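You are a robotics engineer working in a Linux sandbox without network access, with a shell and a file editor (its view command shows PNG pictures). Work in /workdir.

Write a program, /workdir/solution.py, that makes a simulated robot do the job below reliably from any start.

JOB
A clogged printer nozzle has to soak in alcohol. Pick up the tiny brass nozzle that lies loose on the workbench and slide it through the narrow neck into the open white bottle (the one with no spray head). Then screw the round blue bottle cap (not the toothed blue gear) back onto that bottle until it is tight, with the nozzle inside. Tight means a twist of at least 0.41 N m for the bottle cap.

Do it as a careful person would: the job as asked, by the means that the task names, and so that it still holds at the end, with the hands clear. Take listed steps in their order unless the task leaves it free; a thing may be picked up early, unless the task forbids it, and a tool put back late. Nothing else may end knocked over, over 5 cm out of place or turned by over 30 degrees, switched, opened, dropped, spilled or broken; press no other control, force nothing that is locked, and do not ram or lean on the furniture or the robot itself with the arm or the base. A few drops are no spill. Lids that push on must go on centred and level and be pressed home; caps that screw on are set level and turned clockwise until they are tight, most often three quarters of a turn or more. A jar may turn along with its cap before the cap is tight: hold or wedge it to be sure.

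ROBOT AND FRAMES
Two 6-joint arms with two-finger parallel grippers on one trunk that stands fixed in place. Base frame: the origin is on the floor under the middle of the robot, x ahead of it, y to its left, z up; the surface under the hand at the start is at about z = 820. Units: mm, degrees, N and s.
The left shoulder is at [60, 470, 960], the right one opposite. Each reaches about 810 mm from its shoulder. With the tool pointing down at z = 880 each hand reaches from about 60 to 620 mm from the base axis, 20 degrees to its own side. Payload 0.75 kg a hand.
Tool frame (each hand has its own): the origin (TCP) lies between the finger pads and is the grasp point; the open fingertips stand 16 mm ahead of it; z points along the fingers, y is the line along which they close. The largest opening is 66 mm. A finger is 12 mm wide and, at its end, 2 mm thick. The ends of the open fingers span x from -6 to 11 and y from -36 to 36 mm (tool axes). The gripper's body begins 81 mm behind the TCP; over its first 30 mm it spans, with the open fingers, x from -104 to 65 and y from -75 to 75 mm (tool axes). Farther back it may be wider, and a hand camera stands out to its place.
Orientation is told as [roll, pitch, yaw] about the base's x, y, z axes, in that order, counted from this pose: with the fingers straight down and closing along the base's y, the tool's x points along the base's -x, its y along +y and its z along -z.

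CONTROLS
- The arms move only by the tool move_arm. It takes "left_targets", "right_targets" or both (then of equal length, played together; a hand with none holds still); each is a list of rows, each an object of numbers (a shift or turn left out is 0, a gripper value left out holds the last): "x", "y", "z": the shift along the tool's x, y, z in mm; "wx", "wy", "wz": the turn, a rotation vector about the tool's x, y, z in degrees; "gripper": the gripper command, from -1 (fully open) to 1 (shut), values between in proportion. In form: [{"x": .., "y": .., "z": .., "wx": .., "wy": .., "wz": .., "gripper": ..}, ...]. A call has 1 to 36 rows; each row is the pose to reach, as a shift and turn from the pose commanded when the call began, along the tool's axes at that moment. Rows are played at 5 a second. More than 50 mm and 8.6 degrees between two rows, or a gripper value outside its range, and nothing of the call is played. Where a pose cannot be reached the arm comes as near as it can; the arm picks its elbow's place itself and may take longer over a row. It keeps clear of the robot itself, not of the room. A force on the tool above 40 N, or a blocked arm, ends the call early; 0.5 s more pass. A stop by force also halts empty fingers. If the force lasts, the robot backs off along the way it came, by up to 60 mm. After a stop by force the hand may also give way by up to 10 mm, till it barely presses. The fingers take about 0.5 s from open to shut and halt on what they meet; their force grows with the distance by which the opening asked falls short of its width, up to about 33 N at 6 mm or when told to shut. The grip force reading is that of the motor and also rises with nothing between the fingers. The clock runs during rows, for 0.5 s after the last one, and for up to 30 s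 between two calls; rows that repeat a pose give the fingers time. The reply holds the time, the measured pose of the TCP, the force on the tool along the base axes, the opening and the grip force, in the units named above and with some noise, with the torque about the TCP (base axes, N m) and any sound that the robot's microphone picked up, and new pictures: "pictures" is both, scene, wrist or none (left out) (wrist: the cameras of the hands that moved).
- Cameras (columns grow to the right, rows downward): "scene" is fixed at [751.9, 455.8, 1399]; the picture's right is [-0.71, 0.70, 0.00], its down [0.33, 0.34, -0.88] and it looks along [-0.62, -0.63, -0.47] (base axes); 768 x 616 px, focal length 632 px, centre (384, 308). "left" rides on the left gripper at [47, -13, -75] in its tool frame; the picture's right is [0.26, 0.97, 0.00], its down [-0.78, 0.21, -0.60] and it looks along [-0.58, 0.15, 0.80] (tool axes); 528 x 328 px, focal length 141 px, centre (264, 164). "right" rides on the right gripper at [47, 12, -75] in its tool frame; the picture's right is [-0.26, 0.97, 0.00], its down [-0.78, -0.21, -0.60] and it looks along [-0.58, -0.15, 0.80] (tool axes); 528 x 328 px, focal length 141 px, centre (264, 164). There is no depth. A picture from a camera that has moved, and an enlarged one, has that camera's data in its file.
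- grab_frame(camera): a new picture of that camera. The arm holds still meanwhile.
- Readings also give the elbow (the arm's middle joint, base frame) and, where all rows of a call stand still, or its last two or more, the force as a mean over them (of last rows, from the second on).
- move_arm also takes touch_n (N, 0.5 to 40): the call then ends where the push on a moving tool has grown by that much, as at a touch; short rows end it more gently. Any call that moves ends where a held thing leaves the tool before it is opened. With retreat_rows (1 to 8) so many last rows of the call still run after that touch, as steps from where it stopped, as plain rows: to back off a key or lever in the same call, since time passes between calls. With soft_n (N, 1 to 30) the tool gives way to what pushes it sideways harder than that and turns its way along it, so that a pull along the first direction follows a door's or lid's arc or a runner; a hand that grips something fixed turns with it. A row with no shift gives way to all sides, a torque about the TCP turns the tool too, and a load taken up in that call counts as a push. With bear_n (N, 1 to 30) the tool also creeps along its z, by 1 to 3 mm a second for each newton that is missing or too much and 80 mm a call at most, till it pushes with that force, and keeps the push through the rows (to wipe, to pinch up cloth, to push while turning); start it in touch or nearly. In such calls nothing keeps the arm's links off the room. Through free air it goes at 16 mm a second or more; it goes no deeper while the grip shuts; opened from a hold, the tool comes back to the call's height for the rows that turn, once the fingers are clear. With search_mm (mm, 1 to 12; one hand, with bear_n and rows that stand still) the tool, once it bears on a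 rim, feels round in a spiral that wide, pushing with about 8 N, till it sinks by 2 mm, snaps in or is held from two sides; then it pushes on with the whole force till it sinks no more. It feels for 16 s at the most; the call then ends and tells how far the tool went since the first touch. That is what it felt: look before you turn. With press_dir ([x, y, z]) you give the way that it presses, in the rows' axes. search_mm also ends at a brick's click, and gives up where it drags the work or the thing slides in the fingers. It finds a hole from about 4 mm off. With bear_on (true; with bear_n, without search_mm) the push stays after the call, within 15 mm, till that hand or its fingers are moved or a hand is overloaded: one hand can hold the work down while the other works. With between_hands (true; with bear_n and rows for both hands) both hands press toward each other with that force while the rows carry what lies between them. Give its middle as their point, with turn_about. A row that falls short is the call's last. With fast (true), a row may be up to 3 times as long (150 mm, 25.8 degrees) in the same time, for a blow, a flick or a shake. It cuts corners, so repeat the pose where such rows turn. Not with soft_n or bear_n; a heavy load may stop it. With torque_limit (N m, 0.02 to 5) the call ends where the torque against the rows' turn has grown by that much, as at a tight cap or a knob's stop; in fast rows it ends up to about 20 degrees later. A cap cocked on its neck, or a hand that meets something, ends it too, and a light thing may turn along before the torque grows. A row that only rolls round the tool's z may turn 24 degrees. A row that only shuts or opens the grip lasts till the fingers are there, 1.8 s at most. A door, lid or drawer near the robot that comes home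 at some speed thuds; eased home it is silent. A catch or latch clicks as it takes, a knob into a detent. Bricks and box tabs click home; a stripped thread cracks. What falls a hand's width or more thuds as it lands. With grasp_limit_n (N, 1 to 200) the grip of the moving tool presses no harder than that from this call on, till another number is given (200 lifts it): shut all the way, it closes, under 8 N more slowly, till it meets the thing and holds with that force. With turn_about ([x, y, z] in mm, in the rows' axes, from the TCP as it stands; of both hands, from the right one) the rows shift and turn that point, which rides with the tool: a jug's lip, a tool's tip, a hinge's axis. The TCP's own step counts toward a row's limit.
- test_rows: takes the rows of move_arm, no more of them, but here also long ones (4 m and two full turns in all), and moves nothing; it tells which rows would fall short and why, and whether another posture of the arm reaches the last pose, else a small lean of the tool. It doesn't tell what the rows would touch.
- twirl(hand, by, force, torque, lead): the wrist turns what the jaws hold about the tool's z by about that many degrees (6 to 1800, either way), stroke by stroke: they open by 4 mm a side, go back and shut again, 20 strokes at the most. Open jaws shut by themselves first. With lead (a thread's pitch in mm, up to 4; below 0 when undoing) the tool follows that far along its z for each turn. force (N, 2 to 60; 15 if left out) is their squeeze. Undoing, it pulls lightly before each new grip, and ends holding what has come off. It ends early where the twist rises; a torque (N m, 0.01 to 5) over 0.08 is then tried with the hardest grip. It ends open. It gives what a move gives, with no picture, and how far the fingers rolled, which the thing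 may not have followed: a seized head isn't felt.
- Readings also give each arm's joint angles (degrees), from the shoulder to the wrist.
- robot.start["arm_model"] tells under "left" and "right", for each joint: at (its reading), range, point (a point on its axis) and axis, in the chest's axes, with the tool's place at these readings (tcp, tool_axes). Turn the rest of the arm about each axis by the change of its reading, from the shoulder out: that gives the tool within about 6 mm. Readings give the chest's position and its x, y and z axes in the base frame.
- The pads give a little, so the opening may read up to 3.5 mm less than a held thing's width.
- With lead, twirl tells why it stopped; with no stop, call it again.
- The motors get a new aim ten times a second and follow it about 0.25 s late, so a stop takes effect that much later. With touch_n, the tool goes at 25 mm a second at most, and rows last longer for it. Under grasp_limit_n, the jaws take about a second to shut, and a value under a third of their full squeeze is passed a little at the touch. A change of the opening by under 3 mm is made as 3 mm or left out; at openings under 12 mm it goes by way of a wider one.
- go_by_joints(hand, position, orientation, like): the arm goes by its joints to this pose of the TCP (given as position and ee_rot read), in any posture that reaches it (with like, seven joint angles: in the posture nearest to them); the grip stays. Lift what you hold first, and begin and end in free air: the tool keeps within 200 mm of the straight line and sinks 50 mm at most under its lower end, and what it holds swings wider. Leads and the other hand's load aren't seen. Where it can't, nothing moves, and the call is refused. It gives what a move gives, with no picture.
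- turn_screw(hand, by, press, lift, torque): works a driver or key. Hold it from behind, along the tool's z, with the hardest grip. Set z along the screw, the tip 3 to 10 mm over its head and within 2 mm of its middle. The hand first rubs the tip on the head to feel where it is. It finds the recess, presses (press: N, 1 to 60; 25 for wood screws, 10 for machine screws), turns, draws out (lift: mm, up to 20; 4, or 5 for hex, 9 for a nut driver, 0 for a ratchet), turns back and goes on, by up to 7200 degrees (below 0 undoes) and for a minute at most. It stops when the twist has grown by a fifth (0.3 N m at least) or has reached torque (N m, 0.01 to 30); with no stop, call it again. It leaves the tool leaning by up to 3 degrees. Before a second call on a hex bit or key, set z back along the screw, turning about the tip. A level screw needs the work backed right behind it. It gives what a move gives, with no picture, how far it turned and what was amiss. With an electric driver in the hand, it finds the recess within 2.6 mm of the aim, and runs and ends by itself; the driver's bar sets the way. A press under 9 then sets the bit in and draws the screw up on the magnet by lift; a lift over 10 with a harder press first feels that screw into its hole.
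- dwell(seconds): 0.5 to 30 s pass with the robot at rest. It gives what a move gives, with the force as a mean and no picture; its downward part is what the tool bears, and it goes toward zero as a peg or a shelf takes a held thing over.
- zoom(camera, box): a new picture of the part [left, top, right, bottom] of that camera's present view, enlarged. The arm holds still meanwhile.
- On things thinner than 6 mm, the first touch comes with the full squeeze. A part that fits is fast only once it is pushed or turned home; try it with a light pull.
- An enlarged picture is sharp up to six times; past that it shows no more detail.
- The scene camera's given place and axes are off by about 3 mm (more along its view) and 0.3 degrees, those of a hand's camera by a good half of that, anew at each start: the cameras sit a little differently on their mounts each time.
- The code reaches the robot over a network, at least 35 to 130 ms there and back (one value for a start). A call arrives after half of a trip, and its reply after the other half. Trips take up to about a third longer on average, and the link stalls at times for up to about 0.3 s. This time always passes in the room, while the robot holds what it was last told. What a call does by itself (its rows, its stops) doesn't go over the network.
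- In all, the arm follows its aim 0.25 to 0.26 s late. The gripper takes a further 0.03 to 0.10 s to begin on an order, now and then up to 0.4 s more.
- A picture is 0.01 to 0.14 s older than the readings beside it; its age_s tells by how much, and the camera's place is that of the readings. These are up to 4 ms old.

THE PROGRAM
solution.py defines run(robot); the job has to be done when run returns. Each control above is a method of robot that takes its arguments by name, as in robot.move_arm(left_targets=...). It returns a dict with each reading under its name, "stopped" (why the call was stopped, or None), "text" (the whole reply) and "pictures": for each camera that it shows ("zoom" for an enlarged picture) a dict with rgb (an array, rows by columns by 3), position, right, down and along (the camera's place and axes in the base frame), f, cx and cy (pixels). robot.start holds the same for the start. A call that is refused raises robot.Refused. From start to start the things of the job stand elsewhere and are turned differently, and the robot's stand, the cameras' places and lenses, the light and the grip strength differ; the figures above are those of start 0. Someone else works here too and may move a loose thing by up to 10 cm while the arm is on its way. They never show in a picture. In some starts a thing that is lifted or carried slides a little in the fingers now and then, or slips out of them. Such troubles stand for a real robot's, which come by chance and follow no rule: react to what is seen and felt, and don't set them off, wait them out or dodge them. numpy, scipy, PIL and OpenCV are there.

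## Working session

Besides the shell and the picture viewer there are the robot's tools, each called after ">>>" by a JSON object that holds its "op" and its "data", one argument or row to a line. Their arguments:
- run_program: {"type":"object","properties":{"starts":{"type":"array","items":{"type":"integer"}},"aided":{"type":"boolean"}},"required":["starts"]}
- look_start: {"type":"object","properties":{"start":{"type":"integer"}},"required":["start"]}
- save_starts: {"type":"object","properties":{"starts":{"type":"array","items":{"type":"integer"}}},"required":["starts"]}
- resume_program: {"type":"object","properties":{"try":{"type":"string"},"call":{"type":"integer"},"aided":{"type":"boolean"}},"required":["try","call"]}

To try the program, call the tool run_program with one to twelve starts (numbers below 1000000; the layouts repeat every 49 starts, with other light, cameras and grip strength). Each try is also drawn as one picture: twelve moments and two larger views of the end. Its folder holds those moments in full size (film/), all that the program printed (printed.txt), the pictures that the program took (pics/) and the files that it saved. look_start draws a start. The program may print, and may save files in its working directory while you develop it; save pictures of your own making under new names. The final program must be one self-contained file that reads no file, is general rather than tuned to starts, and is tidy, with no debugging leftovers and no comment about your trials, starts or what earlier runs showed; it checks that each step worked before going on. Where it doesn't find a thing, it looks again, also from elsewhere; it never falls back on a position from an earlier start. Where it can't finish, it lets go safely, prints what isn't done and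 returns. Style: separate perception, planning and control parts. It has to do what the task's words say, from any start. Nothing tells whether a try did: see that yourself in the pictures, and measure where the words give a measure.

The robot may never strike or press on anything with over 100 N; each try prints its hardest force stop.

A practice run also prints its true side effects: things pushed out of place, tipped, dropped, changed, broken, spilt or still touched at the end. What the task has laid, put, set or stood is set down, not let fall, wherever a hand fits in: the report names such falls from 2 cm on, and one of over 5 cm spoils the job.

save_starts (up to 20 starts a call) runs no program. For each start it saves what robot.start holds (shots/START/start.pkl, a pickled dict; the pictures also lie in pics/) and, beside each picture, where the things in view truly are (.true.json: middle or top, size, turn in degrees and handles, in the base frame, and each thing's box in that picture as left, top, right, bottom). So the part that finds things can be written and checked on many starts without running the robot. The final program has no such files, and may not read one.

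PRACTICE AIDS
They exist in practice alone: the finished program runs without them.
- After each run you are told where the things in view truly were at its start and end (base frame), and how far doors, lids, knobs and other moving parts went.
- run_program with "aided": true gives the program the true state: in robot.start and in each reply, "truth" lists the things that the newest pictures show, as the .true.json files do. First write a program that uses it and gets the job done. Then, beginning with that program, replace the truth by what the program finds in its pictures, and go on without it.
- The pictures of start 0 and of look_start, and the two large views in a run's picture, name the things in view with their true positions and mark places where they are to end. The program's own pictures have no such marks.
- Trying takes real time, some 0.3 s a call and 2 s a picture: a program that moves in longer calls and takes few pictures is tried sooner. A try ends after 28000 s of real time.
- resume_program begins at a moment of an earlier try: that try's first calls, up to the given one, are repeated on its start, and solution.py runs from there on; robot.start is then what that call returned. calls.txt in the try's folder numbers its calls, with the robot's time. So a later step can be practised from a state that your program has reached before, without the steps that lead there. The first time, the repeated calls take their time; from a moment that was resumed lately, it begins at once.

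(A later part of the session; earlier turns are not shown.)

```bash
cd /workdir/dev && cat src/0_head.py src/1_perception.py
```

```text
"""Put the brass nozzle into the alcohol bottle and screw the blue cap on tight.

The file has four parts: perception (pictures to poses), planning (postures and places),
control (moving the soft arms precisely) and the job itself. Units are mm, degrees and N.
"""
from dataclasses import dataclass, replace
from functools import partial
from itertools import islice, product

import cv2
import numpy as np
from scipy import ndimage
from scipy.optimize import least_squares
from scipy.spatial.transform import Rotation

UP = np.array([0.0, 0.0, 1.0])
BENCH_Z = 820.0
WORK_AREA = np.array([[190.0, -520.0], [760.0, 620.0]])

# Outlines of the things as (height, radius), from the foot up.
BOTTLE_PROFILE = np.array([(0, 30), (4, 33), (40, 33.3), (100, 33.3), (120, 33.1), (124, 32.7), (128, 31.4),
                           (132, 29.2), (135, 27.1), (155, 13.7), (158, 13), (178, 13)])
CAP_PROFILE = np.array([(0, 16), (15, 16), (16, 15)])
NOZZLE_PROFILE = np.array([(0, 3), (14.5, 3), (14.5, 4.6), (18, 4.6), (18, 3.2), (21, 0.6)])
BOTTLE_HEIGHT, BOTTLE_RADIUS, MOUTH_RADIUS = 178.0, 33.3, 11.6
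RING_HEIGHT, RING_RADIUS = 161.0, 16.0
BAND_BOTTOM, BAND_TOP = 92.8, 107.3
CAP_HEIGHT, CAP_RADIUS = 16.0, 16.0
CAP_SEAT_DEPTH, CAP_TIGHT_DEPTH, THREAD_PITCH = 9.5, 12.3, 4.0
NOZZLE_MIDDLE, NOZZLE_LYING = 11.0, 3.7

# A finger's corners (tool axes, y counted outward from its pad): the tip first, then the root.
FINGER = np.array([(7, 0, 16), (-2.6, 0, 16), (7, 3.1, 16), (-2.6, 3.1, 16),
                   (18.6, 5.6, -40), (-22.7, 5.6, -40), (18.6, 26.5, -40), (-22.7, 26.5, -40)])
FULL_OPENING = 66.0


class StepFailed(Exception):
    """A step of the job did not work out."""


def unit(vectors):
    vectors = np.asarray(vectors, float)
    return vectors / np.maximum(np.linalg.norm(vectors, axis=-1, keepdims=True), 1e-9)


def length(vector):
    return float(np.linalg.norm(vector))


def level(vector):
    """The horizontal part of a vector."""
    return np.asarray(vector, float) * [1, 1, 0]


def turn(rotation_vector):
    return Rotation.from_rotvec(np.asarray(rotation_vector, float), degrees=True).as_matrix()


def turn_of(matrix):
    return Rotation.from_matrix(matrix).as_rotvec(degrees=True)


def azimuth_of(vector):
    return float(np.degrees(np.arctan2(vector[1], vector[0])))


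def angle_between(a, b):
    return float(np.degrees(np.arccos(np.clip(unit(a) @ unit(b), -1, 1))))


def swing(source, target):
    """The smallest turn that takes one direction into another."""
    return turn(unit(np.cross(source, target)) * angle_between(source, target))


def ramp(values, low, high):
    return np.clip((values - low) / (high - low), 0, 1)


@dataclass(frozen=True)
class Pose:
    """Where a round thing is: the middle of its foot, its axis, and how well that fitted."""
    foot: np.ndarray
    axis: np.ndarray
    quality: float = 0.0

    def at(self, height):
        return self.foot + height * self.axis

    @property
    def upright(self):
        return self.axis[2] > 0.7

    @property
    def frame(self):
        return swing(UP, self.axis)


@dataclass(frozen=True)
class Tool:
    """Where a hand is: its TCP, and its axes as the columns of a rotation."""
    position: np.ndarray
    rotation: np.ndarray

    @staticmethod
    def placing(local, point, rotation):
        """The pose that brings a point of the hand to a point in the room."""
        return Tool(point - rotation @ local, rotation)

    def point(self, local):
        return self.position + np.asarray(local, float) @ self.rotation.T

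    def local(self, points):
        return (np.asarray(points, float) - self.position) @ self.rotation

    def shifted(self, shift):
        return Tool(self.position + shift, self.rotation)

    def held(self, pose):
        """A thing's pose in the tool frame."""
        return Pose(self.local(pose.foot), pose.axis @ self.rotation, pose.quality)

    def holding(self, held):
        """The pose in the room of a thing whose pose in the tool frame is known."""
        return Pose(self.point(held.foot), self.rotation @ held.axis, held.quality)

    def step_to(self, other):
        """The shift and turn, along this pose's axes, that lead to another pose."""
        return self.local(other.position), turn_of(self.rotation.T @ other.rotation)


def finger_corners(opening, side):
    """The corners of one finger in the tool frame; side is its sign along y."""
    return (FINGER + [0, opening / 2, 0]) * [1, side, 1]


# ======================================================================================
# Perception
# ======================================================================================

WOOD_TONE = np.array([0.36, 0.22, -0.2])
NEAREST = 25.0
MAP_AREA, MAP_SPACING = np.array([[150.0, -400.0], [650.0, 400.0]]), 6.0
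BLUE_EDGE, CAP_EDGE, WHITE_EDGE, MOUTH_EDGE, SHADE_EDGE, BRASS_EDGE, FINGER_EDGE = range(7)


def raw_tones(rgb):
    """Warmth log(R/B), yellowness log(G/B) and log brightness, damped in the dark."""
    red, green, blue = np.moveaxis(np.log(rgb + 8.0), -1, 0)
    return np.stack([red - blue, green - blue, (red + green + blue) / 3], axis=-1)


def blueness(tones):
    return ramp(tones[..., 0], -0.15, -0.45)


def brassiness(tones):
    warmth, yellow = tones[..., 0], tones[..., 1]
    return ramp(yellow, 0.45, 0.8) * ramp(warmth - yellow, -0.05, 0.05) * ramp(2 * yellow - warmth, 0.1, 0.3)


def woodiness(tones):
    warmth, yellow, shade = np.moveaxis(tones, -1, 0)
    return (warmth > 0.2) & (warmth < 0.95) & (yellow < 0.6) & (warmth - yellow > -0.05) & (shade > -1.1)


def grid_on_bench(area, spacing):
    x, y = np.meshgrid(*(np.arange(low, high, spacing) for low, high in area.T))
    return np.column_stack([x.ravel(), y.ravel(), np.full(x.size, BENCH_Z)])


def sample(image, pixels):
    """Bilinear samples of an image at a two-dimensional array of pixels."""
    pixels = np.clip(pixels, -10, 10000).astype(np.float32)
    return cv2.remap(image, pixels[..., 0], pixels[..., 1], cv2.INTER_LINEAR, borderMode=cv2.BORDER_REPLICATE)


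class Lens:
    """A pinhole camera: its place, its axes as rows (right, down, along) and its pixel grid."""

    def __init__(self, eye, axes, focal, centre, size):
        self.eye, self.axes, self.focal, self.centre, self.size = eye, axes, focal, centre, size

    def project(self, points):
        local = (np.asarray(points, float) - self.eye) @ self.axes.T
        return self.centre + self.focal * local[..., :2] / np.maximum(local[..., 2:], 1e-3)

    def scale(self, points):
        """Pixels per mm at these points; nothing that matters is nearer than NEAREST."""
        return self.focal / np.maximum((np.asarray(points, float) - self.eye) @ self.axes[2], NEAREST)

    def ray(self, pixel):
        return unit(np.append((np.asarray(pixel, float) - self.centre) / self.focal, 1) @ self.axes)

    def on_level(self, pixel, z):
        """Where a pixel's ray meets a height; None if it does not go down to it."""
        ray = self.ray(pixel)
        return self.eye + ray * (z - self.eye[2]) / ray[2] if ray[2] < -0.05 else None

    def inside(self, pixels, margin=0):
        return np.all((pixels >= margin) & (pixels <= self.size - 1 - margin), axis=-1)

    def cover(self, points):
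        """The mask of pixels that the convex hull of some points covers."""
        pixels = np.clip(self.project(points), -8000, 8000)
        mask = np.zeros(self.size[::-1], np.uint8)
        cv2.fillConvexPoly(mask, cv2.convexHull((pixels * 16).astype(np.int32)), 1, shift=4)
        return mask > 0


class Picture(Lens):
    """A camera picture. Its tones are free of the camera's cast; hidden marks what is in the way."""

    def __init__(self, data, cast=None, lens=None):
        self.rgb = np.asarray(data["rgb"], np.float32)
        eye = lens.eye if lens else np.asarray(data["position"], float)
        axes = lens.axes if lens else unit([data["right"], data["down"], data["along"]])
        centre = np.array([data["cx"], data["cy"]], float) - 0.5
        super().__init__(eye, axes, float(data["f"]), centre, np.array(self.rgb.shape[1::-1]))
        self.cast = self.cast_on_bench() if cast is None else cast
        self.hidden = np.zeros(self.rgb.shape[:2], bool)

    def cast_on_bench(self):
        """The camera's colour cast and brightness, judged by how the wooden bench looks in it."""
        pixels = self.project(grid_on_bench(np.array([[330.0, -450.0], [600.0, 450.0]]), 5.0))
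        columns, rows = pixels[self.inside(pixels)].astype(int).T
        tones = raw_tones(self.rgb[rows, columns])
        wood = tones[(tones[:, 0] > 0.1) & (tones[:, 2] > 4.5)]
        return np.median(wood, axis=0) - WOOD_TONE if len(wood) > 100 else np.array([0, 0, 5.4])

    def blurred(self, sigma):
        return cv2.GaussianBlur(self.rgb, (0, 0), max(sigma, 0.5))

    def tones(self, rgb=None):
        return (raw_tones(self.blurred(0.7) if rgb is None else rgb) - self.cast).astype(np.float32)

    def shows(self, pixels, margin=0):
        columns, rows = np.moveaxis(np.clip(pixels, 0, self.size - 1).round().astype(int), -1, 0)
        return self.inside(pixels, margin) & ~self.hidden[rows, columns]

    def hide_fingers(self, tool, opening, margin):
        for side in (-1, 1):
            tip, root = np.split(finger_corners(opening, side), 2)
            back = root + (root - tip) * 0.3 + [0, side * 8, 0] * np.array([[0], [0], [1], [1]])
            self.hide(tool.point(np.vstack([tip, root, back])), margin * self.scale(tool.position))

    def hide(self, points, margin):
        free = (~self.cover(points)).astype(np.uint8)
        self.hidden |= cv2.distanceTransform(free, cv2.DIST_L2, 3) <= margin


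def rings(profile, count):
    """Evenly spaced points around each (height, radius) of a profile."""
    angles = np.linspace(0, 2 * np.pi, count, endpoint=False)
    return np.vstack([np.column_stack([radius * np.cos(angles), radius * np.sin(angles), np.full(count, height)])
                      for height, radius in profile])


def hull_of(pose, profile, margin=0.0):
    """Points on the surface of a body of revolution, grown by a margin."""
    heights = profile[:, 0] + margin * np.sign(profile[:, 0] - profile[:, 0].mean())
    return pose.foot + rings(zip(heights, profile[:, 1] + margin), 36) @ pose.frame.T


# ---- Edges that a round thing shows to an eye, in the thing's own frame ----

def edges_of(points, normals, kind, keep=True):
    """Rows of point, outward normal (across the line of sight) and kind of edge."""
    rows = np.column_stack([points, unit(normals), np.full(len(points), kind)])
    return rows[np.broadcast_to(keep, len(rows))]


def circle_edges(eye, height, radius, outward, kind, count, facing=-1.0, tube=0.0):
    """A circle's edges; outward is the (radial, axial) way from the colour named by kind."""
    angles = np.linspace(0, 2 * np.pi, count, endpoint=False)
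    radial = np.column_stack([np.cos(angles), np.sin(angles), np.zeros(count)])
    points = radial * radius + UP * height
    sight = unit(eye - points)
    normals = unit(np.cross(np.cross(UP, radial), sight))
    side = np.sum(normals * (outward[0] * radial + outward[1] * UP), axis=1)
    normals *= np.sign(side)[:, None]
    keep = (np.abs(side) > 0.1) & (np.sum(radial * sight, axis=1) > facing)
    return edges_of(points + tube * normals, normals, kind, keep)


def side_edges(eye, profile, spacing, kind):
    """The two side outlines of a body of revolution, evenly spaced as the eye sees them."""
    heights = np.linspace(profile[0, 0], profile[-1, 0], 1500)
    radii = np.interp(heights, *profile.T)
    slopes = ndimage.gaussian_filter1d(np.gradient(radii, heights), 8)
    cosines = (radii + slopes * (eye[2] - heights)) / max(length(eye[:2]), 1e-3)
    parts = []
    for sign in (-1, 1):
        angles = np.arctan2(eye[1], eye[0]) + sign * np.arccos(np.clip(cosines, -1, 1))
        radial = np.column_stack([np.cos(angles), np.sin(angles), np.zeros(len(angles))])
        points = radial * radii[:, None] + np.outer(heights, UP)
        run = np.cumsum(np.linalg.norm(np.diff(unit(points - eye), axis=0), axis=1)) * length(points[-1] - eye)
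        chosen = np.flatnonzero(np.diff(np.floor(run / spacing + 0.5), prepend=0))
        normals = radial - np.outer(slopes, UP)
        parts.append(edges_of(points[chosen], normals[chosen], kind, np.abs(cosines[chosen]) < 1))
    return np.vstack(parts)


def in_sight(points, eye, profile):
    """Which points a body of revolution does not hide from the eye."""
    probes = points[:, None] + np.geomspace(1.5, 200, 30)[:, None] * unit(eye - points)[:, None]
    radii = np.interp(probes[..., 2], *profile.T, left=0, right=0)
    return ~(np.hypot(probes[..., 0], probes[..., 1]) < radii - 0.3).any(axis=1)


def ring_edges(eye):
    """The blue ring round the neck shows its outline or, seen edge-on, the top and bottom of its front."""
    ring = partial(circle_edges, eye, RING_HEIGHT, RING_RADIUS - 1, kind=BLUE_EDGE, tube=1.0)
    if abs(eye[2] - RING_HEIGHT) < 0.15 * length(eye[:2]):
        return np.vstack([ring((0, way), count=30, facing=0.15) for way in (-1, 1)])
    return ring((1, 0), count=90 if eye[2] > RING_HEIGHT else 30)


def bottle_edges(eye):
    sides = side_edges(eye, BOTTLE_PROFILE, 2.5, WHITE_EDGE)
    on_band = np.abs(sides[:, 2] - (BAND_TOP + BAND_BOTTOM) / 2) < (BAND_TOP - BAND_BOTTOM) / 2 + 2
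    parts = [ring_edges(eye),
             circle_edges(eye, BAND_TOP, BOTTLE_RADIUS, (0, 1), BLUE_EDGE, 48, facing=0.15),
             circle_edges(eye, BAND_BOTTOM, BOTTLE_RADIUS, (0, -1), BLUE_EDGE, 48, facing=0.15),
             sides[~on_band & (np.abs(sides[:, 2] - RING_HEIGHT) > 4)]]
    if eye[2] - BOTTLE_HEIGHT > 0.15 * length(eye[:2]):
        parts.append(circle_edges(eye, BOTTLE_HEIGHT, MOUTH_RADIUS, (1, 0), MOUTH_EDGE, 60))
    edges = np.vstack(parts)
    return edges[in_sight(edges[:, :3], eye, BOTTLE_PROFILE)]


def cap_edges(eye):
    """The cap's glossy side mirrors its surroundings, so any edge may be one of the side's."""
    rim = CAP_HEIGHT - 1
    side = [side_edges(eye, CAP_PROFILE[:2], 1.5, CAP_EDGE),
            circle_edges(eye, 0, CAP_RADIUS, (0, -1), CAP_EDGE, 72, 0.03)]
    if eye[2] < rim:
        return np.vstack([*side, circle_edges(eye, rim, CAP_RADIUS - 1, (0, 1), CAP_EDGE, 72, 0.03, tube=1.0)])
    top = circle_edges(eye, rim, CAP_RADIUS - 1, (1, 0), BLUE_EDGE, 72, tube=1.0)
    return np.vstack([*side, top[top[:, :2] @ eye[:2] < CAP_RADIUS ** 2],
                      circle_edges(eye, rim, CAP_RADIUS, (1, 0), SHADE_EDGE, 60, 0.15)])


def held_cap_edges(eye):
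    """Away from the bench, the top may also stand against something dark or blue."""
    edges = cap_edges(eye)
    edges[edges[:, 6] == BLUE_EDGE, 6] = CAP_EDGE
    return edges


def capped_bottle_edges(depth, eye):
    seat = (BOTTLE_HEIGHT - depth) * UP
    body, cap = bottle_edges(eye), held_cap_edges(eye - seat)
    body = body[(body[:, 2] < seat[2]) & in_sight(body[:, :3] - seat, eye - seat, CAP_PROFILE)]
< truncated lines 356-531 >
... patch[blob[:, 1], blob[:, 0]] = True
    smooth = cv2.GaussianBlur(ndimage.binary_fill_holes(patch).astype(np.float32), (0, 0), max(0.15 * scale, 0.6))
    contours = cv2.findContours((smooth > 0.5).astype(np.uint8), cv2.RETR_EXTERNAL, cv2.CHAIN_APPROX_NONE)[0]
    border = max(contours, key=len)
    border = border[::len(border) // 100 + 1, 0]
    outward = -unit(np.stack(np.gradient(smooth)[::-1], -1)[border[:, 1], border[:, 0]])
    found, weights = measure_edges(picture, border + 0.5 * outward, outward, np.full(len(border), BRASS_EDGE), 2.5)
    return border + outward * (0.5 + found * (weights > 0.3))[:, None]


def brass_outlines(picture, middle):
    """The outlines that the brass patch at a place may have."""
    scale = float(picture.scale(middle))
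    distances = np.linalg.norm(np.indices(picture.size).T - picture.project(middle), axis=-1) / scale
    for mask in brass_masks(picture, scale):
        blob = max(blobs(mask & (distances < 22), 20 * scale ** 2), default=None,
                   key=lambda blob: (distances[blob[:, 1], blob[:, 0]] < 7).sum())
        if blob is not None and picture.inside(blob, 1).all():
            yield outline_of(picture, blob, scale)


def outside_by(pixels, corners):
    """How far each pixel lies outside the convex hull of some corners; below 0 inside."""
    hull = corners[cv2.convexHull(corners.astype(np.float32), returnPoints=False).ravel()]
    normals = unit((np.roll(hull, -1, axis=0) - hull)[:, ::-1] * [1, -1])
    return (pixels @ normals.T - np.sum(hull * normals, axis=1)).max(axis=1)


def fit_outline(picture, outline, guess, lean, depth):
    """The nozzle's pose for an outline. Lean (degrees) and depth tell how far the guess may be off."""
    middle = guess.at(NOZZLE_MIDDLE)
    sight, tolerance = unit(middle - picture.eye), max(0.8, 0.15 * float(picture.scale(middle)))

    def placed(unknowns):
        frame = guess.frame @ turn([*unknowns[3:5], 0]) @ turn([0, 0, unknowns[5]])
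        return middle + unknowns[:3] - NOZZLE_MIDDLE * frame[:, 2], frame

    def residuals(unknowns):
        foot, frame = placed(unknowns)
        parts = [picture.project(foot + part @ frame.T) for part in NOZZLE_PARTS]
        off_border = np.min([outside_by(outline, part) for part in parts], axis=0)
        sticking_out = np.maximum(outside_by(np.vstack(parts)[::3], outline) - tolerance, 0)
        misses = np.r_[off_border, sticking_out] / tolerance
        robust = misses / (1 + misses ** 2) ** 0.25 * np.sqrt(30 / len(outline))
        return np.r_[robust, unknowns[3:5] / lean, unknowns[:3] @ sight / depth, unknowns[5] / 300]

    best = min((least_squares(residuals, [0, 0, 0, 0, 0, spin], x_scale=[1, 1, 1, 5, 5, 15], max_nfev=25, ftol=1e-3)
                for spin in (0, 30)), key=lambda result: result.cost)
    foot, frame = placed(best.x)
    return Pose(foot, frame[:, 2], float(np.exp(-best.cost / 40)))


# ---- Finding the things ----

def in_work_area(point):
    return point is not None and bool(np.all((point[:2] > WORK_AREA[0]) & (point[:2] < WORK_AREA[1])))


def blobs(mask, least_area):
    """The pixels (column, row) of each connected patch of a mask."""
    labels, _ = ndimage.label(mask, np.ones((3, 3)))
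    for number, window in enumerate(ndimage.find_objects(labels), 1):
        rows, columns = np.nonzero(labels[window] == number)
        if len(rows) >= least_area:
            yield np.column_stack([columns + window[1].start, rows + window[0].start])


def bottle_guesses(picture, models):
    """Places on the bench that look like the bottle, likeliest first."""
    gap = max(1.5, 2.0 * float(picture.scale(np.array([420, 0, 950]))))
    tones = picture.tones(picture.blurred(0.5 * gap))
    shifts = grid_on_bench(np.array([[-30.0, -30.0], [30.0, 30.0]]), 3.0) * [1, 1, 0]
    middles = [foot for foot in grid_on_bench(WORK_AREA + 30, 60.0)
               if picture.inside(picture.project(foot + 140 * UP), -40)]
    feet = np.array([middle + shifts for middle in middles]).reshape(-1, 3)
    scores = np.ravel([match_scores(picture, tones, models[0], Pose(middle, UP), shifts, gap) for middle in middles])
    return [Pose(foot, UP) for foot in islice(peaks_of(feet, scores, 30, 0.2), 4)]


def search_bottle(picture, model, guess, within):
    """The best fit from the likeliest starts within so many mm of a guess."""
    sight = swing(UP, guess.at(RING_HEIGHT) - picture.eye)
    sideways, gap = np.linspace(-within, within, 21), max(1.5, within / 12 * float(picture.scale(guess.at(150))))
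    shifts = np.stack(np.meshgrid(sideways, sideways, sideways[::3]), -1).reshape(-1, 3) @ sight.T
    scores = match_scores(picture, picture.tones(picture.blurred(0.5 * gap)), model, guess, shifts, gap)
    feet = islice(peaks_of(guess.foot + shifts, scores, 8, 0.12), 6)
    return best_fit(fit_pose(picture, model, Pose(foot, guess.axis), RING_HEIGHT, 4.0) for foot in feet)


def fit_bottle(picture, guess, within, models):
    """The bottle, if one of its models shows within so many mm of where it is expected."""
    best = fit_pose(picture, models[0], guess, RING_HEIGHT, 4.0) if within <= 4 else None
    if not best or best.quality < 0.65:
        farther = search_bottle(picture, models[0], guess, max(within, 10))
        best = farther if farther and (not best or farther.quality > best.quality + 0.15) else best
    for lean, ways, good_enough in ((3, 4, 0.85), (7, 8, 0.65)):
        if best and 0.2 < best.quality < good_enough:
            axes = [turn(leaning) @ best.axis for leaning in rings([(0, lean)], ways)]
            starts = [Pose(best.at(RING_HEIGHT) - RING_HEIGHT * axis, axis) for axis in axes]
            best = best_fit([best, *(fit_pose(picture, models[0], start, RING_HEIGHT, 2.5) for start in starts)])
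    best = best and best_fit([best, *(fit_pose(picture, model, best, RING_HEIGHT, 2.0) for model in models[1:])])
    return best if best and best.quality > 0.5 else None


def cap_guesses(picture, bench_z=BENCH_Z):
    """Blue patches on the bench of about the cap's size, likeliest first."""
    tones, found = picture.tones(), []
    for blob in blobs((blueness(tones) > 0.5) & (tones[..., 2] > -1.6) & ~picture.hidden, 6):
        middle = picture.on_level(blob.mean(axis=0), bench_z + 0.7 * CAP_HEIGHT)
        if not in_work_area(middle):
            continue
        guess = Pose(middle - 0.7 * CAP_HEIGHT * UP, UP)
        outline = picture.cover(hull_of(guess, CAP_PROFILE))
        common = outline[blob[:, 1], blob[:, 0]].sum()
        agreement = common / (outline.sum() + len(blob) - common)
        if agreement > 0.3 and common > 0.6 * len(blob):
            around = picture.cover(hull_of(guess, CAP_PROFILE, 14)) & ~picture.cover(hull_of(guess, CAP_PROFILE, 7))
            on_wood = woodiness(tones[around]).sum() / max(around.sum(), 1)
            found.append(replace(guess, quality=agreement * (0.3 + on_wood)))
    return sorted(found, key=lambda pose: -pose.quality)


def nozzle_rise(axis):
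    """How high above the bench the nozzle's middle is, standing or lying."""
    return NOZZLE_MIDDLE if axis[2] > 0.7 else NOZZLE_LYING


def nozzle_guesses(picture, z):
    """The middles of small brass patches at about a height, likeliest first."""
    tones, found = picture.tones(), []
    brass, wood, ahead = brassiness(tones), woodiness(tones), picture.on_level(picture.size / 2, z)
    masks = brass_masks(picture, 0.0 if ahead is None else float(picture.scale(ahead)))
    for blob in (blob for mask in masks for blob in blobs(mask & ~picture.hidden, 3)):
        pixel = blob.mean(axis=0)
        middle = picture.on_level(pixel, z)
        if not in_work_area(middle):
            continue
        scale = float(picture.scale(middle))
        area = len(blob) / scale ** 2 * (picture.ray(pixel) @ picture.axes[2])
        extent = 2 * np.linalg.norm(blob - pixel, axis=1).max() / scale
        if not (20 < area < 350 and extent < 38):
            continue
        angles = np.linspace(0, 2 * np.pi, 24, endpoint=False)
        around = pixel + (0.5 * extent + 8) * scale * np.column_stack([np.cos(angles), np.sin(angles)])
        columns, rows = np.clip(around, 0, picture.size - 1).astype(int).T
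        likeness = (np.percentile(brass[blob[:, 1], blob[:, 0]], 75) * (0.3 + wood[rows, columns].mean())
                    * np.exp(-np.log(area / 125) ** 2))
        found.append([*middle, likeness])
    found = np.reshape(found, (-1, 4))
    return list(peaks_of(found[:, :3], found[:, 3], 12, 0.0))


def has_plain_top(picture, cap):
    """Whether the top is evenly blue: a gear has a hole in its middle, an upturned cap a light rim round a hollow."""
    tones = picture.tones()
    middle, inner, top, whole = (picture.cover(hull_of(cap, np.array([(CAP_HEIGHT, radius)]))) & ~picture.hidden
                                 for radius in (2.0, 8.0, CAP_RADIUS - 2.5, CAP_RADIUS - 0.4))
    if not (middle.any() and (whole & ~top).any()):
        return False
    darkest, usual, lightest = np.percentile(tones[top, 2], [10, 50, 90])
    holed = np.median(tones[middle, 2]) < np.median(tones[inner, 2]) - 0.25
    hollow = np.percentile(tones[whole & ~top, 2], 70) > usual + 0.3 or lightest - darkest > 0.65
    return (blueness(tones[top]) > 0.3).mean() > 0.97 and not holed and not hollow


def fit_cap(picture, guess, within):
    """The cap standing on the bench, if it shows within so many mm of where it is expected."""
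    for start in cap_guesses(picture, guess.foot[2]):
        if length(start.foot - guess.foot) > within + 8:
            continue
        feet = start.foot + np.outer([0, 0.08, -0.08, 0.16, -0.16], start.at(CAP_HEIGHT / 2) - picture.eye)
        fits = (fit_pose(picture, cap_edges, Pose(foot, guess.axis), CAP_HEIGHT / 2, 5.0, lean=3.0, height=8.0)
                for foot in feet)
        fit = next((fit for fit in fits if fit.quality > 0.6), None)
        if fit and has_plain_top(picture, fit):
            return fit
    return None


def resting_nozzles(picture, outline, bench_z):
    """The poses in which a nozzle on the bench may give an outline: standing, or lying either way round."""
    pixel = outline.mean(axis=0)
    long_way = np.linalg.svd(outline - pixel, full_matrices=False)[2][0]
    standing, lying = (picture.on_level(pixel, bench_z + rise) for rise in (NOZZLE_MIDDLE, NOZZLE_LYING))
    along = unit(picture.on_level(pixel + long_way, bench_z + NOZZLE_LYING) - lying)
    yield fit_outline(picture, outline, Pose(standing - NOZZLE_MIDDLE * UP, UP), 3.0, 5.0)
    for axis in unit([0.07 * UP + along, 0.07 * UP - along]):
        yield fit_outline(picture, outline, Pose(lying - NOZZLE_MIDDLE * axis, axis), 5.0, 5.0)


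def lies_free(picture, nozzle):
    """Whether it shows whole and with bench around it, unlike a print on a label or a corner of a sponge."""
    body, inner, outer = (picture.cover(hull_of(nozzle, NOZZLE_PROFILE, margin)) for margin in (0.0, 4.0, 9.0))
    around = outer & ~inner & ~picture.hidden
    whole = (body & picture.hidden).sum() < 0.15 * body.sum()
    return whole and woodiness(picture.tones()[around]).sum() > around.sum() / 3


def fit_nozzle(picture, guess, within):
    """The nozzle, standing or lying, if it shows within so many mm of where it is expected."""
    expected = guess.at(NOZZLE_MIDDLE)
    bench_z = expected[2] - nozzle_rise(guess.axis)
    for middle in nozzle_guesses(picture, expected[2]):
        outlines = brass_outlines(picture, middle) if length(middle - expected) < within + 8 else []
        fits = [fit for outline in outlines for fit in resting_nozzles(picture, outline, bench_z)
                if fit.quality > 0.25 and lies_free(picture, fit)]
        if fits:
            return max(fits, key=lambda pose: pose.quality + 0.1 * (pose.axis @ guess.axis > 0.8))
    return None


def fit_held_nozzle(picture, tool, held):
    """The nozzle's pose in the hand; it may have slid or swung about the line of the grip."""
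    guess = tool.holding(held)
    outlines = brass_outlines(picture, guess.at(NOZZLE_MIDDLE))
    fit = best_fit(fit_outline(picture, outline, guess, 6.0, 1.0) for outline in outlines)
    return tool.held(fit) if fit and fit.quality > 0.25 else None


def fit_held_cap(picture, tool, held):
    """The cap's pose in the hand; it may have slid down or swung about the line of the grip."""
    def fit(angle, slide):
        middle, axis = tool.point(held.at(CAP_HEIGHT / 2)) - slide * UP, tool.rotation @ turn([0, angle, 0]) @ held.axis
        guess = Pose(middle - CAP_HEIGHT / 2 * axis, axis)
        return fit_pose(picture, held_cap_edges, guess, CAP_HEIGHT / 2, 3.0, lean=4.0, depth=3.0)

    best = fit(0, 0)
    if best.quality < 0.7:
        others = best_fit(fit(angle, slide) for angle, slide in product((-40, -25, -12, 0, 12, 25, 40), (0, 3, 6)))
        best = others if others.quality > best.quality + 0.1 else best
    return tool.held(best) if best.quality > 0.45 else None


def cluttered_points(scene, hands, bottle):
    """The points of a grid where there is no bare bench. The hands' pictures fill in behind the bottle."""
    def wooden(picture):
        pixels = picture.project(points)
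        wood = sample(woodiness(picture.tones()).astype(np.float32), pixels[None])[0] > 0.5
        return (wood & picture.shows(pixels)).reshape(shape)

    points = grid_on_bench(MAP_AREA, MAP_SPACING)
    shape = len(np.unique(points[:, 1])), -1
    scene.hide(hull_of(bottle, BOTTLE_PROFILE, 6.0), 0)
    bare, unseen = wooden(scene), ~scene.shows(scene.project(points)).reshape(shape)
    bare |= unseen & np.any([wooden(picture) for picture in hands], axis=0)
    bare |= (np.linalg.norm(points - bottle.foot, axis=1) < BOTTLE_RADIUS + 10).reshape(shape)
    return points[ndimage.binary_opening(~bare, np.ones((2, 2))).ravel()]


def camera_offset(picture, tool, opening):
    """How far a hand's camera sits from its given place, judged by the outline of the fingertips."""
    points, tangents, inward = [], [], []
    for side in (-1, 1):
        corners = tool.point(finger_corners(opening, side))
        for first, second, shares in ((2, 6, (0.07, 0.4)), (0, 1, (0.2, 0.8)), (1, 5, (0.04, 0.25))):
            for share in np.linspace(*shares, 10):
                points.append(corners[first] + share * (corners[second] - corners[first]))
                tangents.append(corners[second] - corners[first])
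                inward.append(0.85 * corners[:4].mean(axis=0) + 0.15 * corners[4:].mean(axis=0) - points[-1])
    normals = unit(np.cross(tangents, points - picture.eye))
    normals *= -np.sign(np.sum(normals * inward, axis=1))[:, None]
    shift, kinds = np.zeros(3), np.full(len(points), FINGER_EDGE)
    for width in search_widths(4.0, float(picture.scale(tool.position))):
        change, in_place = align_edges(picture, points + shift, normals, kinds, width, normals, np.eye(3) / 5, shift)
        shift = shift + change
    return -shift if in_place.mean() > 0.6 and length(shift) < 8 else None
```

```bash
cd /workdir/dev && sed -n 215,400p src/1_perception.py
```

```text
def capped_bottle_edges(depth, eye):
    seat = (BOTTLE_HEIGHT - depth) * UP
    body, cap = bottle_edges(eye), held_cap_edges(eye - seat)
    body = body[(body[:, 2] < seat[2]) & in_sight(body[:, :3] - seat, eye - seat, CAP_PROFILE)]
    cap[:, :3] += seat
    return np.vstack([body, cap[in_sight(cap[:, :3], eye, BOTTLE_PROFILE)]])


OPEN_BOTTLE = (bottle_edges,)
CAPPED_BOTTLE = tuple(partial(capped_bottle_edges, depth) for depth in np.linspace(CAP_TIGHT_DEPTH, CAP_SEAT_DEPTH, 3))


# ---- Fitting a pose to the edges in a picture ----

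def edge_likeness(kind, inner, outer):
    """How well the tones on both sides of candidate edges suit a kind of edge, 0 to 1."""
    warmer, yellower, brighter = np.moveaxis(outer - inner, -1, 0)
    warmth, yellow, shade = np.moveaxis(inner, -1, 0)
    if kind == BLUE_EDGE:
        return ramp(warmer, 0.08, 0.35) * ramp(warmth, 0.25, 0.0)
    if kind == CAP_EDGE:
        any_edge = ramp(np.abs(warmer) + np.abs(brighter), 0.05, 0.2)
        return np.maximum(edge_likeness(BLUE_EDGE, inner, outer), 0.5 * any_edge)
    if kind == WHITE_EDGE:
        white = ramp(warmth, 0.45, 0.3) * ramp(warmth, -0.35, -0.2) * ramp(shade, -1.3, -0.9)
        return ramp(np.abs(warmer) + 0.5 * np.abs(brighter), 0.04, 0.16) * white
    if kind == MOUTH_EDGE:
        return ramp(brighter, 0.04, 0.25) * ramp(np.abs(outer[..., 0] - 0.05), 0.35, 0.2) * (1 - blueness(inner))
    if kind == SHADE_EDGE:
        return ramp(-brighter, 0.03, 0.15) * blueness(inner) * ramp(outer[..., 0], 0.0, -0.2)
    if kind == BRASS_EDGE:
        return ramp(-yellower, 0.1, 0.35) * ramp(yellow, 0.35, 0.55)
    return ramp(brighter, 0.15, 0.5) * ramp(shade, -0.6, -0.9)


def likenesses(kinds, inner, outer):
    """Edge likeness for rows of candidates, each row with its own kind of edge."""
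    result = np.zeros(inner.shape[:-1])
    for kind in np.unique(kinds):
        result[kinds == kind] = edge_likeness(kind, inner[kinds == kind], outer[kinds == kind])
    return result


def measure_edges(picture, pixels, directions, kinds, reach):
    """Search along each direction for the edge; gives its offset in pixels and a weight."""
    step = max(0.5, reach / 14)
    gap = int(round(max(1.5 / step, 0.25 * reach / step, 2)))
    offsets = np.arange(-int(reach / step) - gap - 1, int(reach / step) + gap + 2) * step
    colours = sample(picture.blurred(max(0.7, 0.7 * step)), pixels[:, None] + offsets[:, None] * directions[:, None])
    tones = picture.tones(colours)
    slope = np.linalg.norm(colours[:, 2:] - colours[:, :-2], axis=-1)[:, gap - 1:1 - gap]
    likely = likenesses(kinds, tones[:, :-2 * gap], tones[:, 2 * gap:])[:, 1:-1]
    offsets = offsets[gap + 1:-gap - 1]
    left, middle, right = slope[:, :-2], slope[:, 1:-1], slope[:, 2:]
    peaks = (middle >= left) & (middle > right) & (middle > 2.0)
    scores = peaks * likely * np.sqrt(middle) * np.exp(-(offsets / reach) ** 2)
    best = np.arange(len(pixels)), scores.argmax(axis=1)
    curvature = np.minimum(left[best] - 2 * middle[best] + right[best], -1e-6)
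    found = offsets[best[1]] + step * np.clip(0.5 * (left[best] - right[best]) / curvature, -1, 1)
    return found, likely[best] * (scores[best] > 0)


def placed_edges(eye, model, pose):
    """A model's edges at a pose: their points, normals and kinds."""
    frame = pose.frame
    edges = model((eye - pose.foot) @ frame)
    return pose.foot + edges[:, :3] @ frame.T, edges[:, 3:6] @ frame.T, edges[:, 6].astype(int)


def across_picture(picture, points, normals):
    """For each edge, the way across it in the picture, and the pixels it moves per mm."""
    sight = unit(points - picture.eye)
    along = picture.project(points + np.cross(normals, sight)) - picture.project(points)
    moved = picture.project(points + normals) - picture.project(points)
    directions = unit(along[:, ::-1] * [1, -1])
    gains = np.sum(moved * directions, axis=1)
    return directions * np.sign(gains)[:, None], np.abs(gains)


def align_edges(picture, points, normals, kinds, width, levers, belief, drift):
    """One robust least-squares step that moves edges onto those of the picture.

    Levers tell how far each edge moves along its normal per unit of each unknown. Gives the
    change of the unknowns and, for each edge, whether it was found in place.
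    """
    directions, gains = across_picture(picture, points, normals)
    found, weights = measure_edges(picture, picture.project(points), directions, kinds, width)
    jacobian = levers * gains[:, None]
    change = np.zeros(levers.shape[1])
    for spread in (0.7 * width, 0.4 * width, 0.25 * width, 0.25 * width):
        misses = found - jacobian @ change
        rows = np.sqrt(weights) / (1 + (misses / spread) ** 2) / width
        change = np.linalg.lstsq(np.vstack([jacobian * rows[:, None], belief]),
                                 np.r_[found * rows, -belief @ drift], rcond=None)[0]
    return change, (weights > 0.3) & (np.abs(found - jacobian @ change) < 0.5 * width)


def search_widths(reach, scale):
    """Search widths in pixels, narrowing from a reach in mm."""
    finest = max(2.0, 0.6 * scale)
    return np.r_[np.geomspace(max(reach * scale, finest), finest, 8), finest, finest]


def fit_pose(picture, model, guess, pivot, reach, lean=4.0, depth=30.0, height=30.0):
    """Refine a pose until the model's edges lie on those of the picture.

    The search starts reach mm wide. Lean (degrees), depth (along the line of sight) and height
    tell how far the guess may be off, for the point at the pivot height. The result's quality is
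    the share of the edges in view that were found in place.
    """
    pose = guess
    belief = np.zeros((8, 6))
    belief[:3, :3], belief[3:6, 3:] = np.eye(3) / 50, np.eye(3) / lean
    belief[6, :3], belief[7, :3] = unit(guess.at(pivot) - picture.eye) / depth, UP / height
    for width in search_widths(reach, float(picture.scale(guess.at(pivot)))):
        points, normals, kinds = placed_edges(picture.eye, model, pose)
        shown = picture.shows(picture.project(points), 3)
        if shown.sum() < 10:
            return replace(pose, quality=0.0)
        points, normals, kinds = points[shown], normals[shown], kinds[shown]
        levers = np.hstack([normals, np.radians(np.cross(points - pose.at(pivot), normals))])
        drift = np.r_[pose.at(pivot) - guess.at(pivot), turn_of(swing(guess.axis, pose.axis))]
        change, in_place = align_edges(picture, points, normals, kinds, width, levers, belief, drift)
        axis = turn(change[3:]) @ pose.axis
        quality = in_place.sum() / max(len(points), 0.3 * len(shown), 25)
        pose = Pose(pose.at(pivot) + change[:3] - pivot * axis, axis, float(quality))
    return pose


def best_fit(poses):
    return max(poses, key=lambda pose: pose.quality, default=None)


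def match_scores(picture, tones, model, pose, shifts, gap):
    """How well the model's edges show at each shift of a pose, 0 to 1."""
    points, normals, kinds = (part[::2] for part in placed_edges(picture.eye, model, pose))
    directions = across_picture(picture, points, normals)[0][:, None]
    pixels = picture.project(points[:, None] + shifts)
    shown = picture.shows(pixels)
    inner, outer = sample(tones, pixels - gap * directions), sample(tones, pixels + gap * directions)
    matches = likenesses(kinds, inner, outer) * shown
    groups = [kinds == WHITE_EDGE, kinds != WHITE_EDGE]
    shares = [matches[group].sum(axis=0) / np.maximum(shown[group].sum(axis=0), 0.4 * group.sum())
              for group in groups if group.any()]
    return np.prod(np.add(shares, 0.05), axis=0) ** (1 / len(shares)) - 0.05


def peaks_of(places, scores, apart, least):
    """The best-scoring places that lie well apart, best first."""
    scores = scores.copy()
    while len(scores) and scores.max() > least:
        best = places[scores.argmax()]
        scores[np.linalg.norm(places - best, axis=1) < apart] = 0
        yield best


# ---- Fitting the nozzle to the outline of a brass patch ----

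NOZZLE_PARTS = [rings(NOZZLE_PROFILE[first:first + 2], count) for first, count in ((0, 20), (2, 6), (4, 12))]


def morphed(mask, operation, radius):
    disc = cv2.getStructuringElement(cv2.MORPH_ELLIPSE, [2 * int(radius) + 1] * 2)
    return cv2.morphologyEx(mask.astype(np.uint8), operation, disc) > 0


def brass_masks(picture, scale):
    """The brass in a picture of about so many pixels per mm: with what may be its burnt-out glints, and without."""
    red, green, blue = np.moveaxis(picture.blurred(0.7), -1, 0)
    brass = morphed(brassiness(picture.tones()) > 0.2, cv2.MORPH_OPEN, 0.25 * scale)
    glint = (green > 228) & (np.abs(red - green) < 14) & (green - blue > 25)
    glint &= ~morphed(glint, cv2.MORPH_OPEN, 3 * scale + 1) & morphed(brass, cv2.MORPH_DILATE, 3 * scale)
    masks = [brass | glint, brass] if (glint & ~brass).any() else [brass]
    return [morphed(mask, cv2.MORPH_CLOSE, 0.8 * scale) for mask in masks]


def outline_of(picture, blob, scale):
    """Points along the border of a brass patch, each set on the sharpest edge near by."""
    patch = np.zeros(picture.hidden.shape, bool)
    patch[blob[:, 1], blob[:, 0]] = True
    smooth = cv2.GaussianBlur(ndimage.binary_fill_holes(patch).astype(np.float32), (0, 0), max(0.15 * scale, 0.6))
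    contours = cv2.findContours((smooth > 0.5).astype(np.uint8), cv2.RETR_EXTERNAL, cv2.CHAIN_APPROX_NONE)[0]
    border = max(contours, key=len)
    border = border[::len(border) // 100 + 1, 0]
    outward = -unit(np.stack(np.gradient(smooth)[::-1], -1)[border[:, 1], border[:, 0]])
    found, weights = measure_edges(picture, border + 0.5 * outward, outward, np.full(len(border), BRASS_EDGE), 2.5)
```

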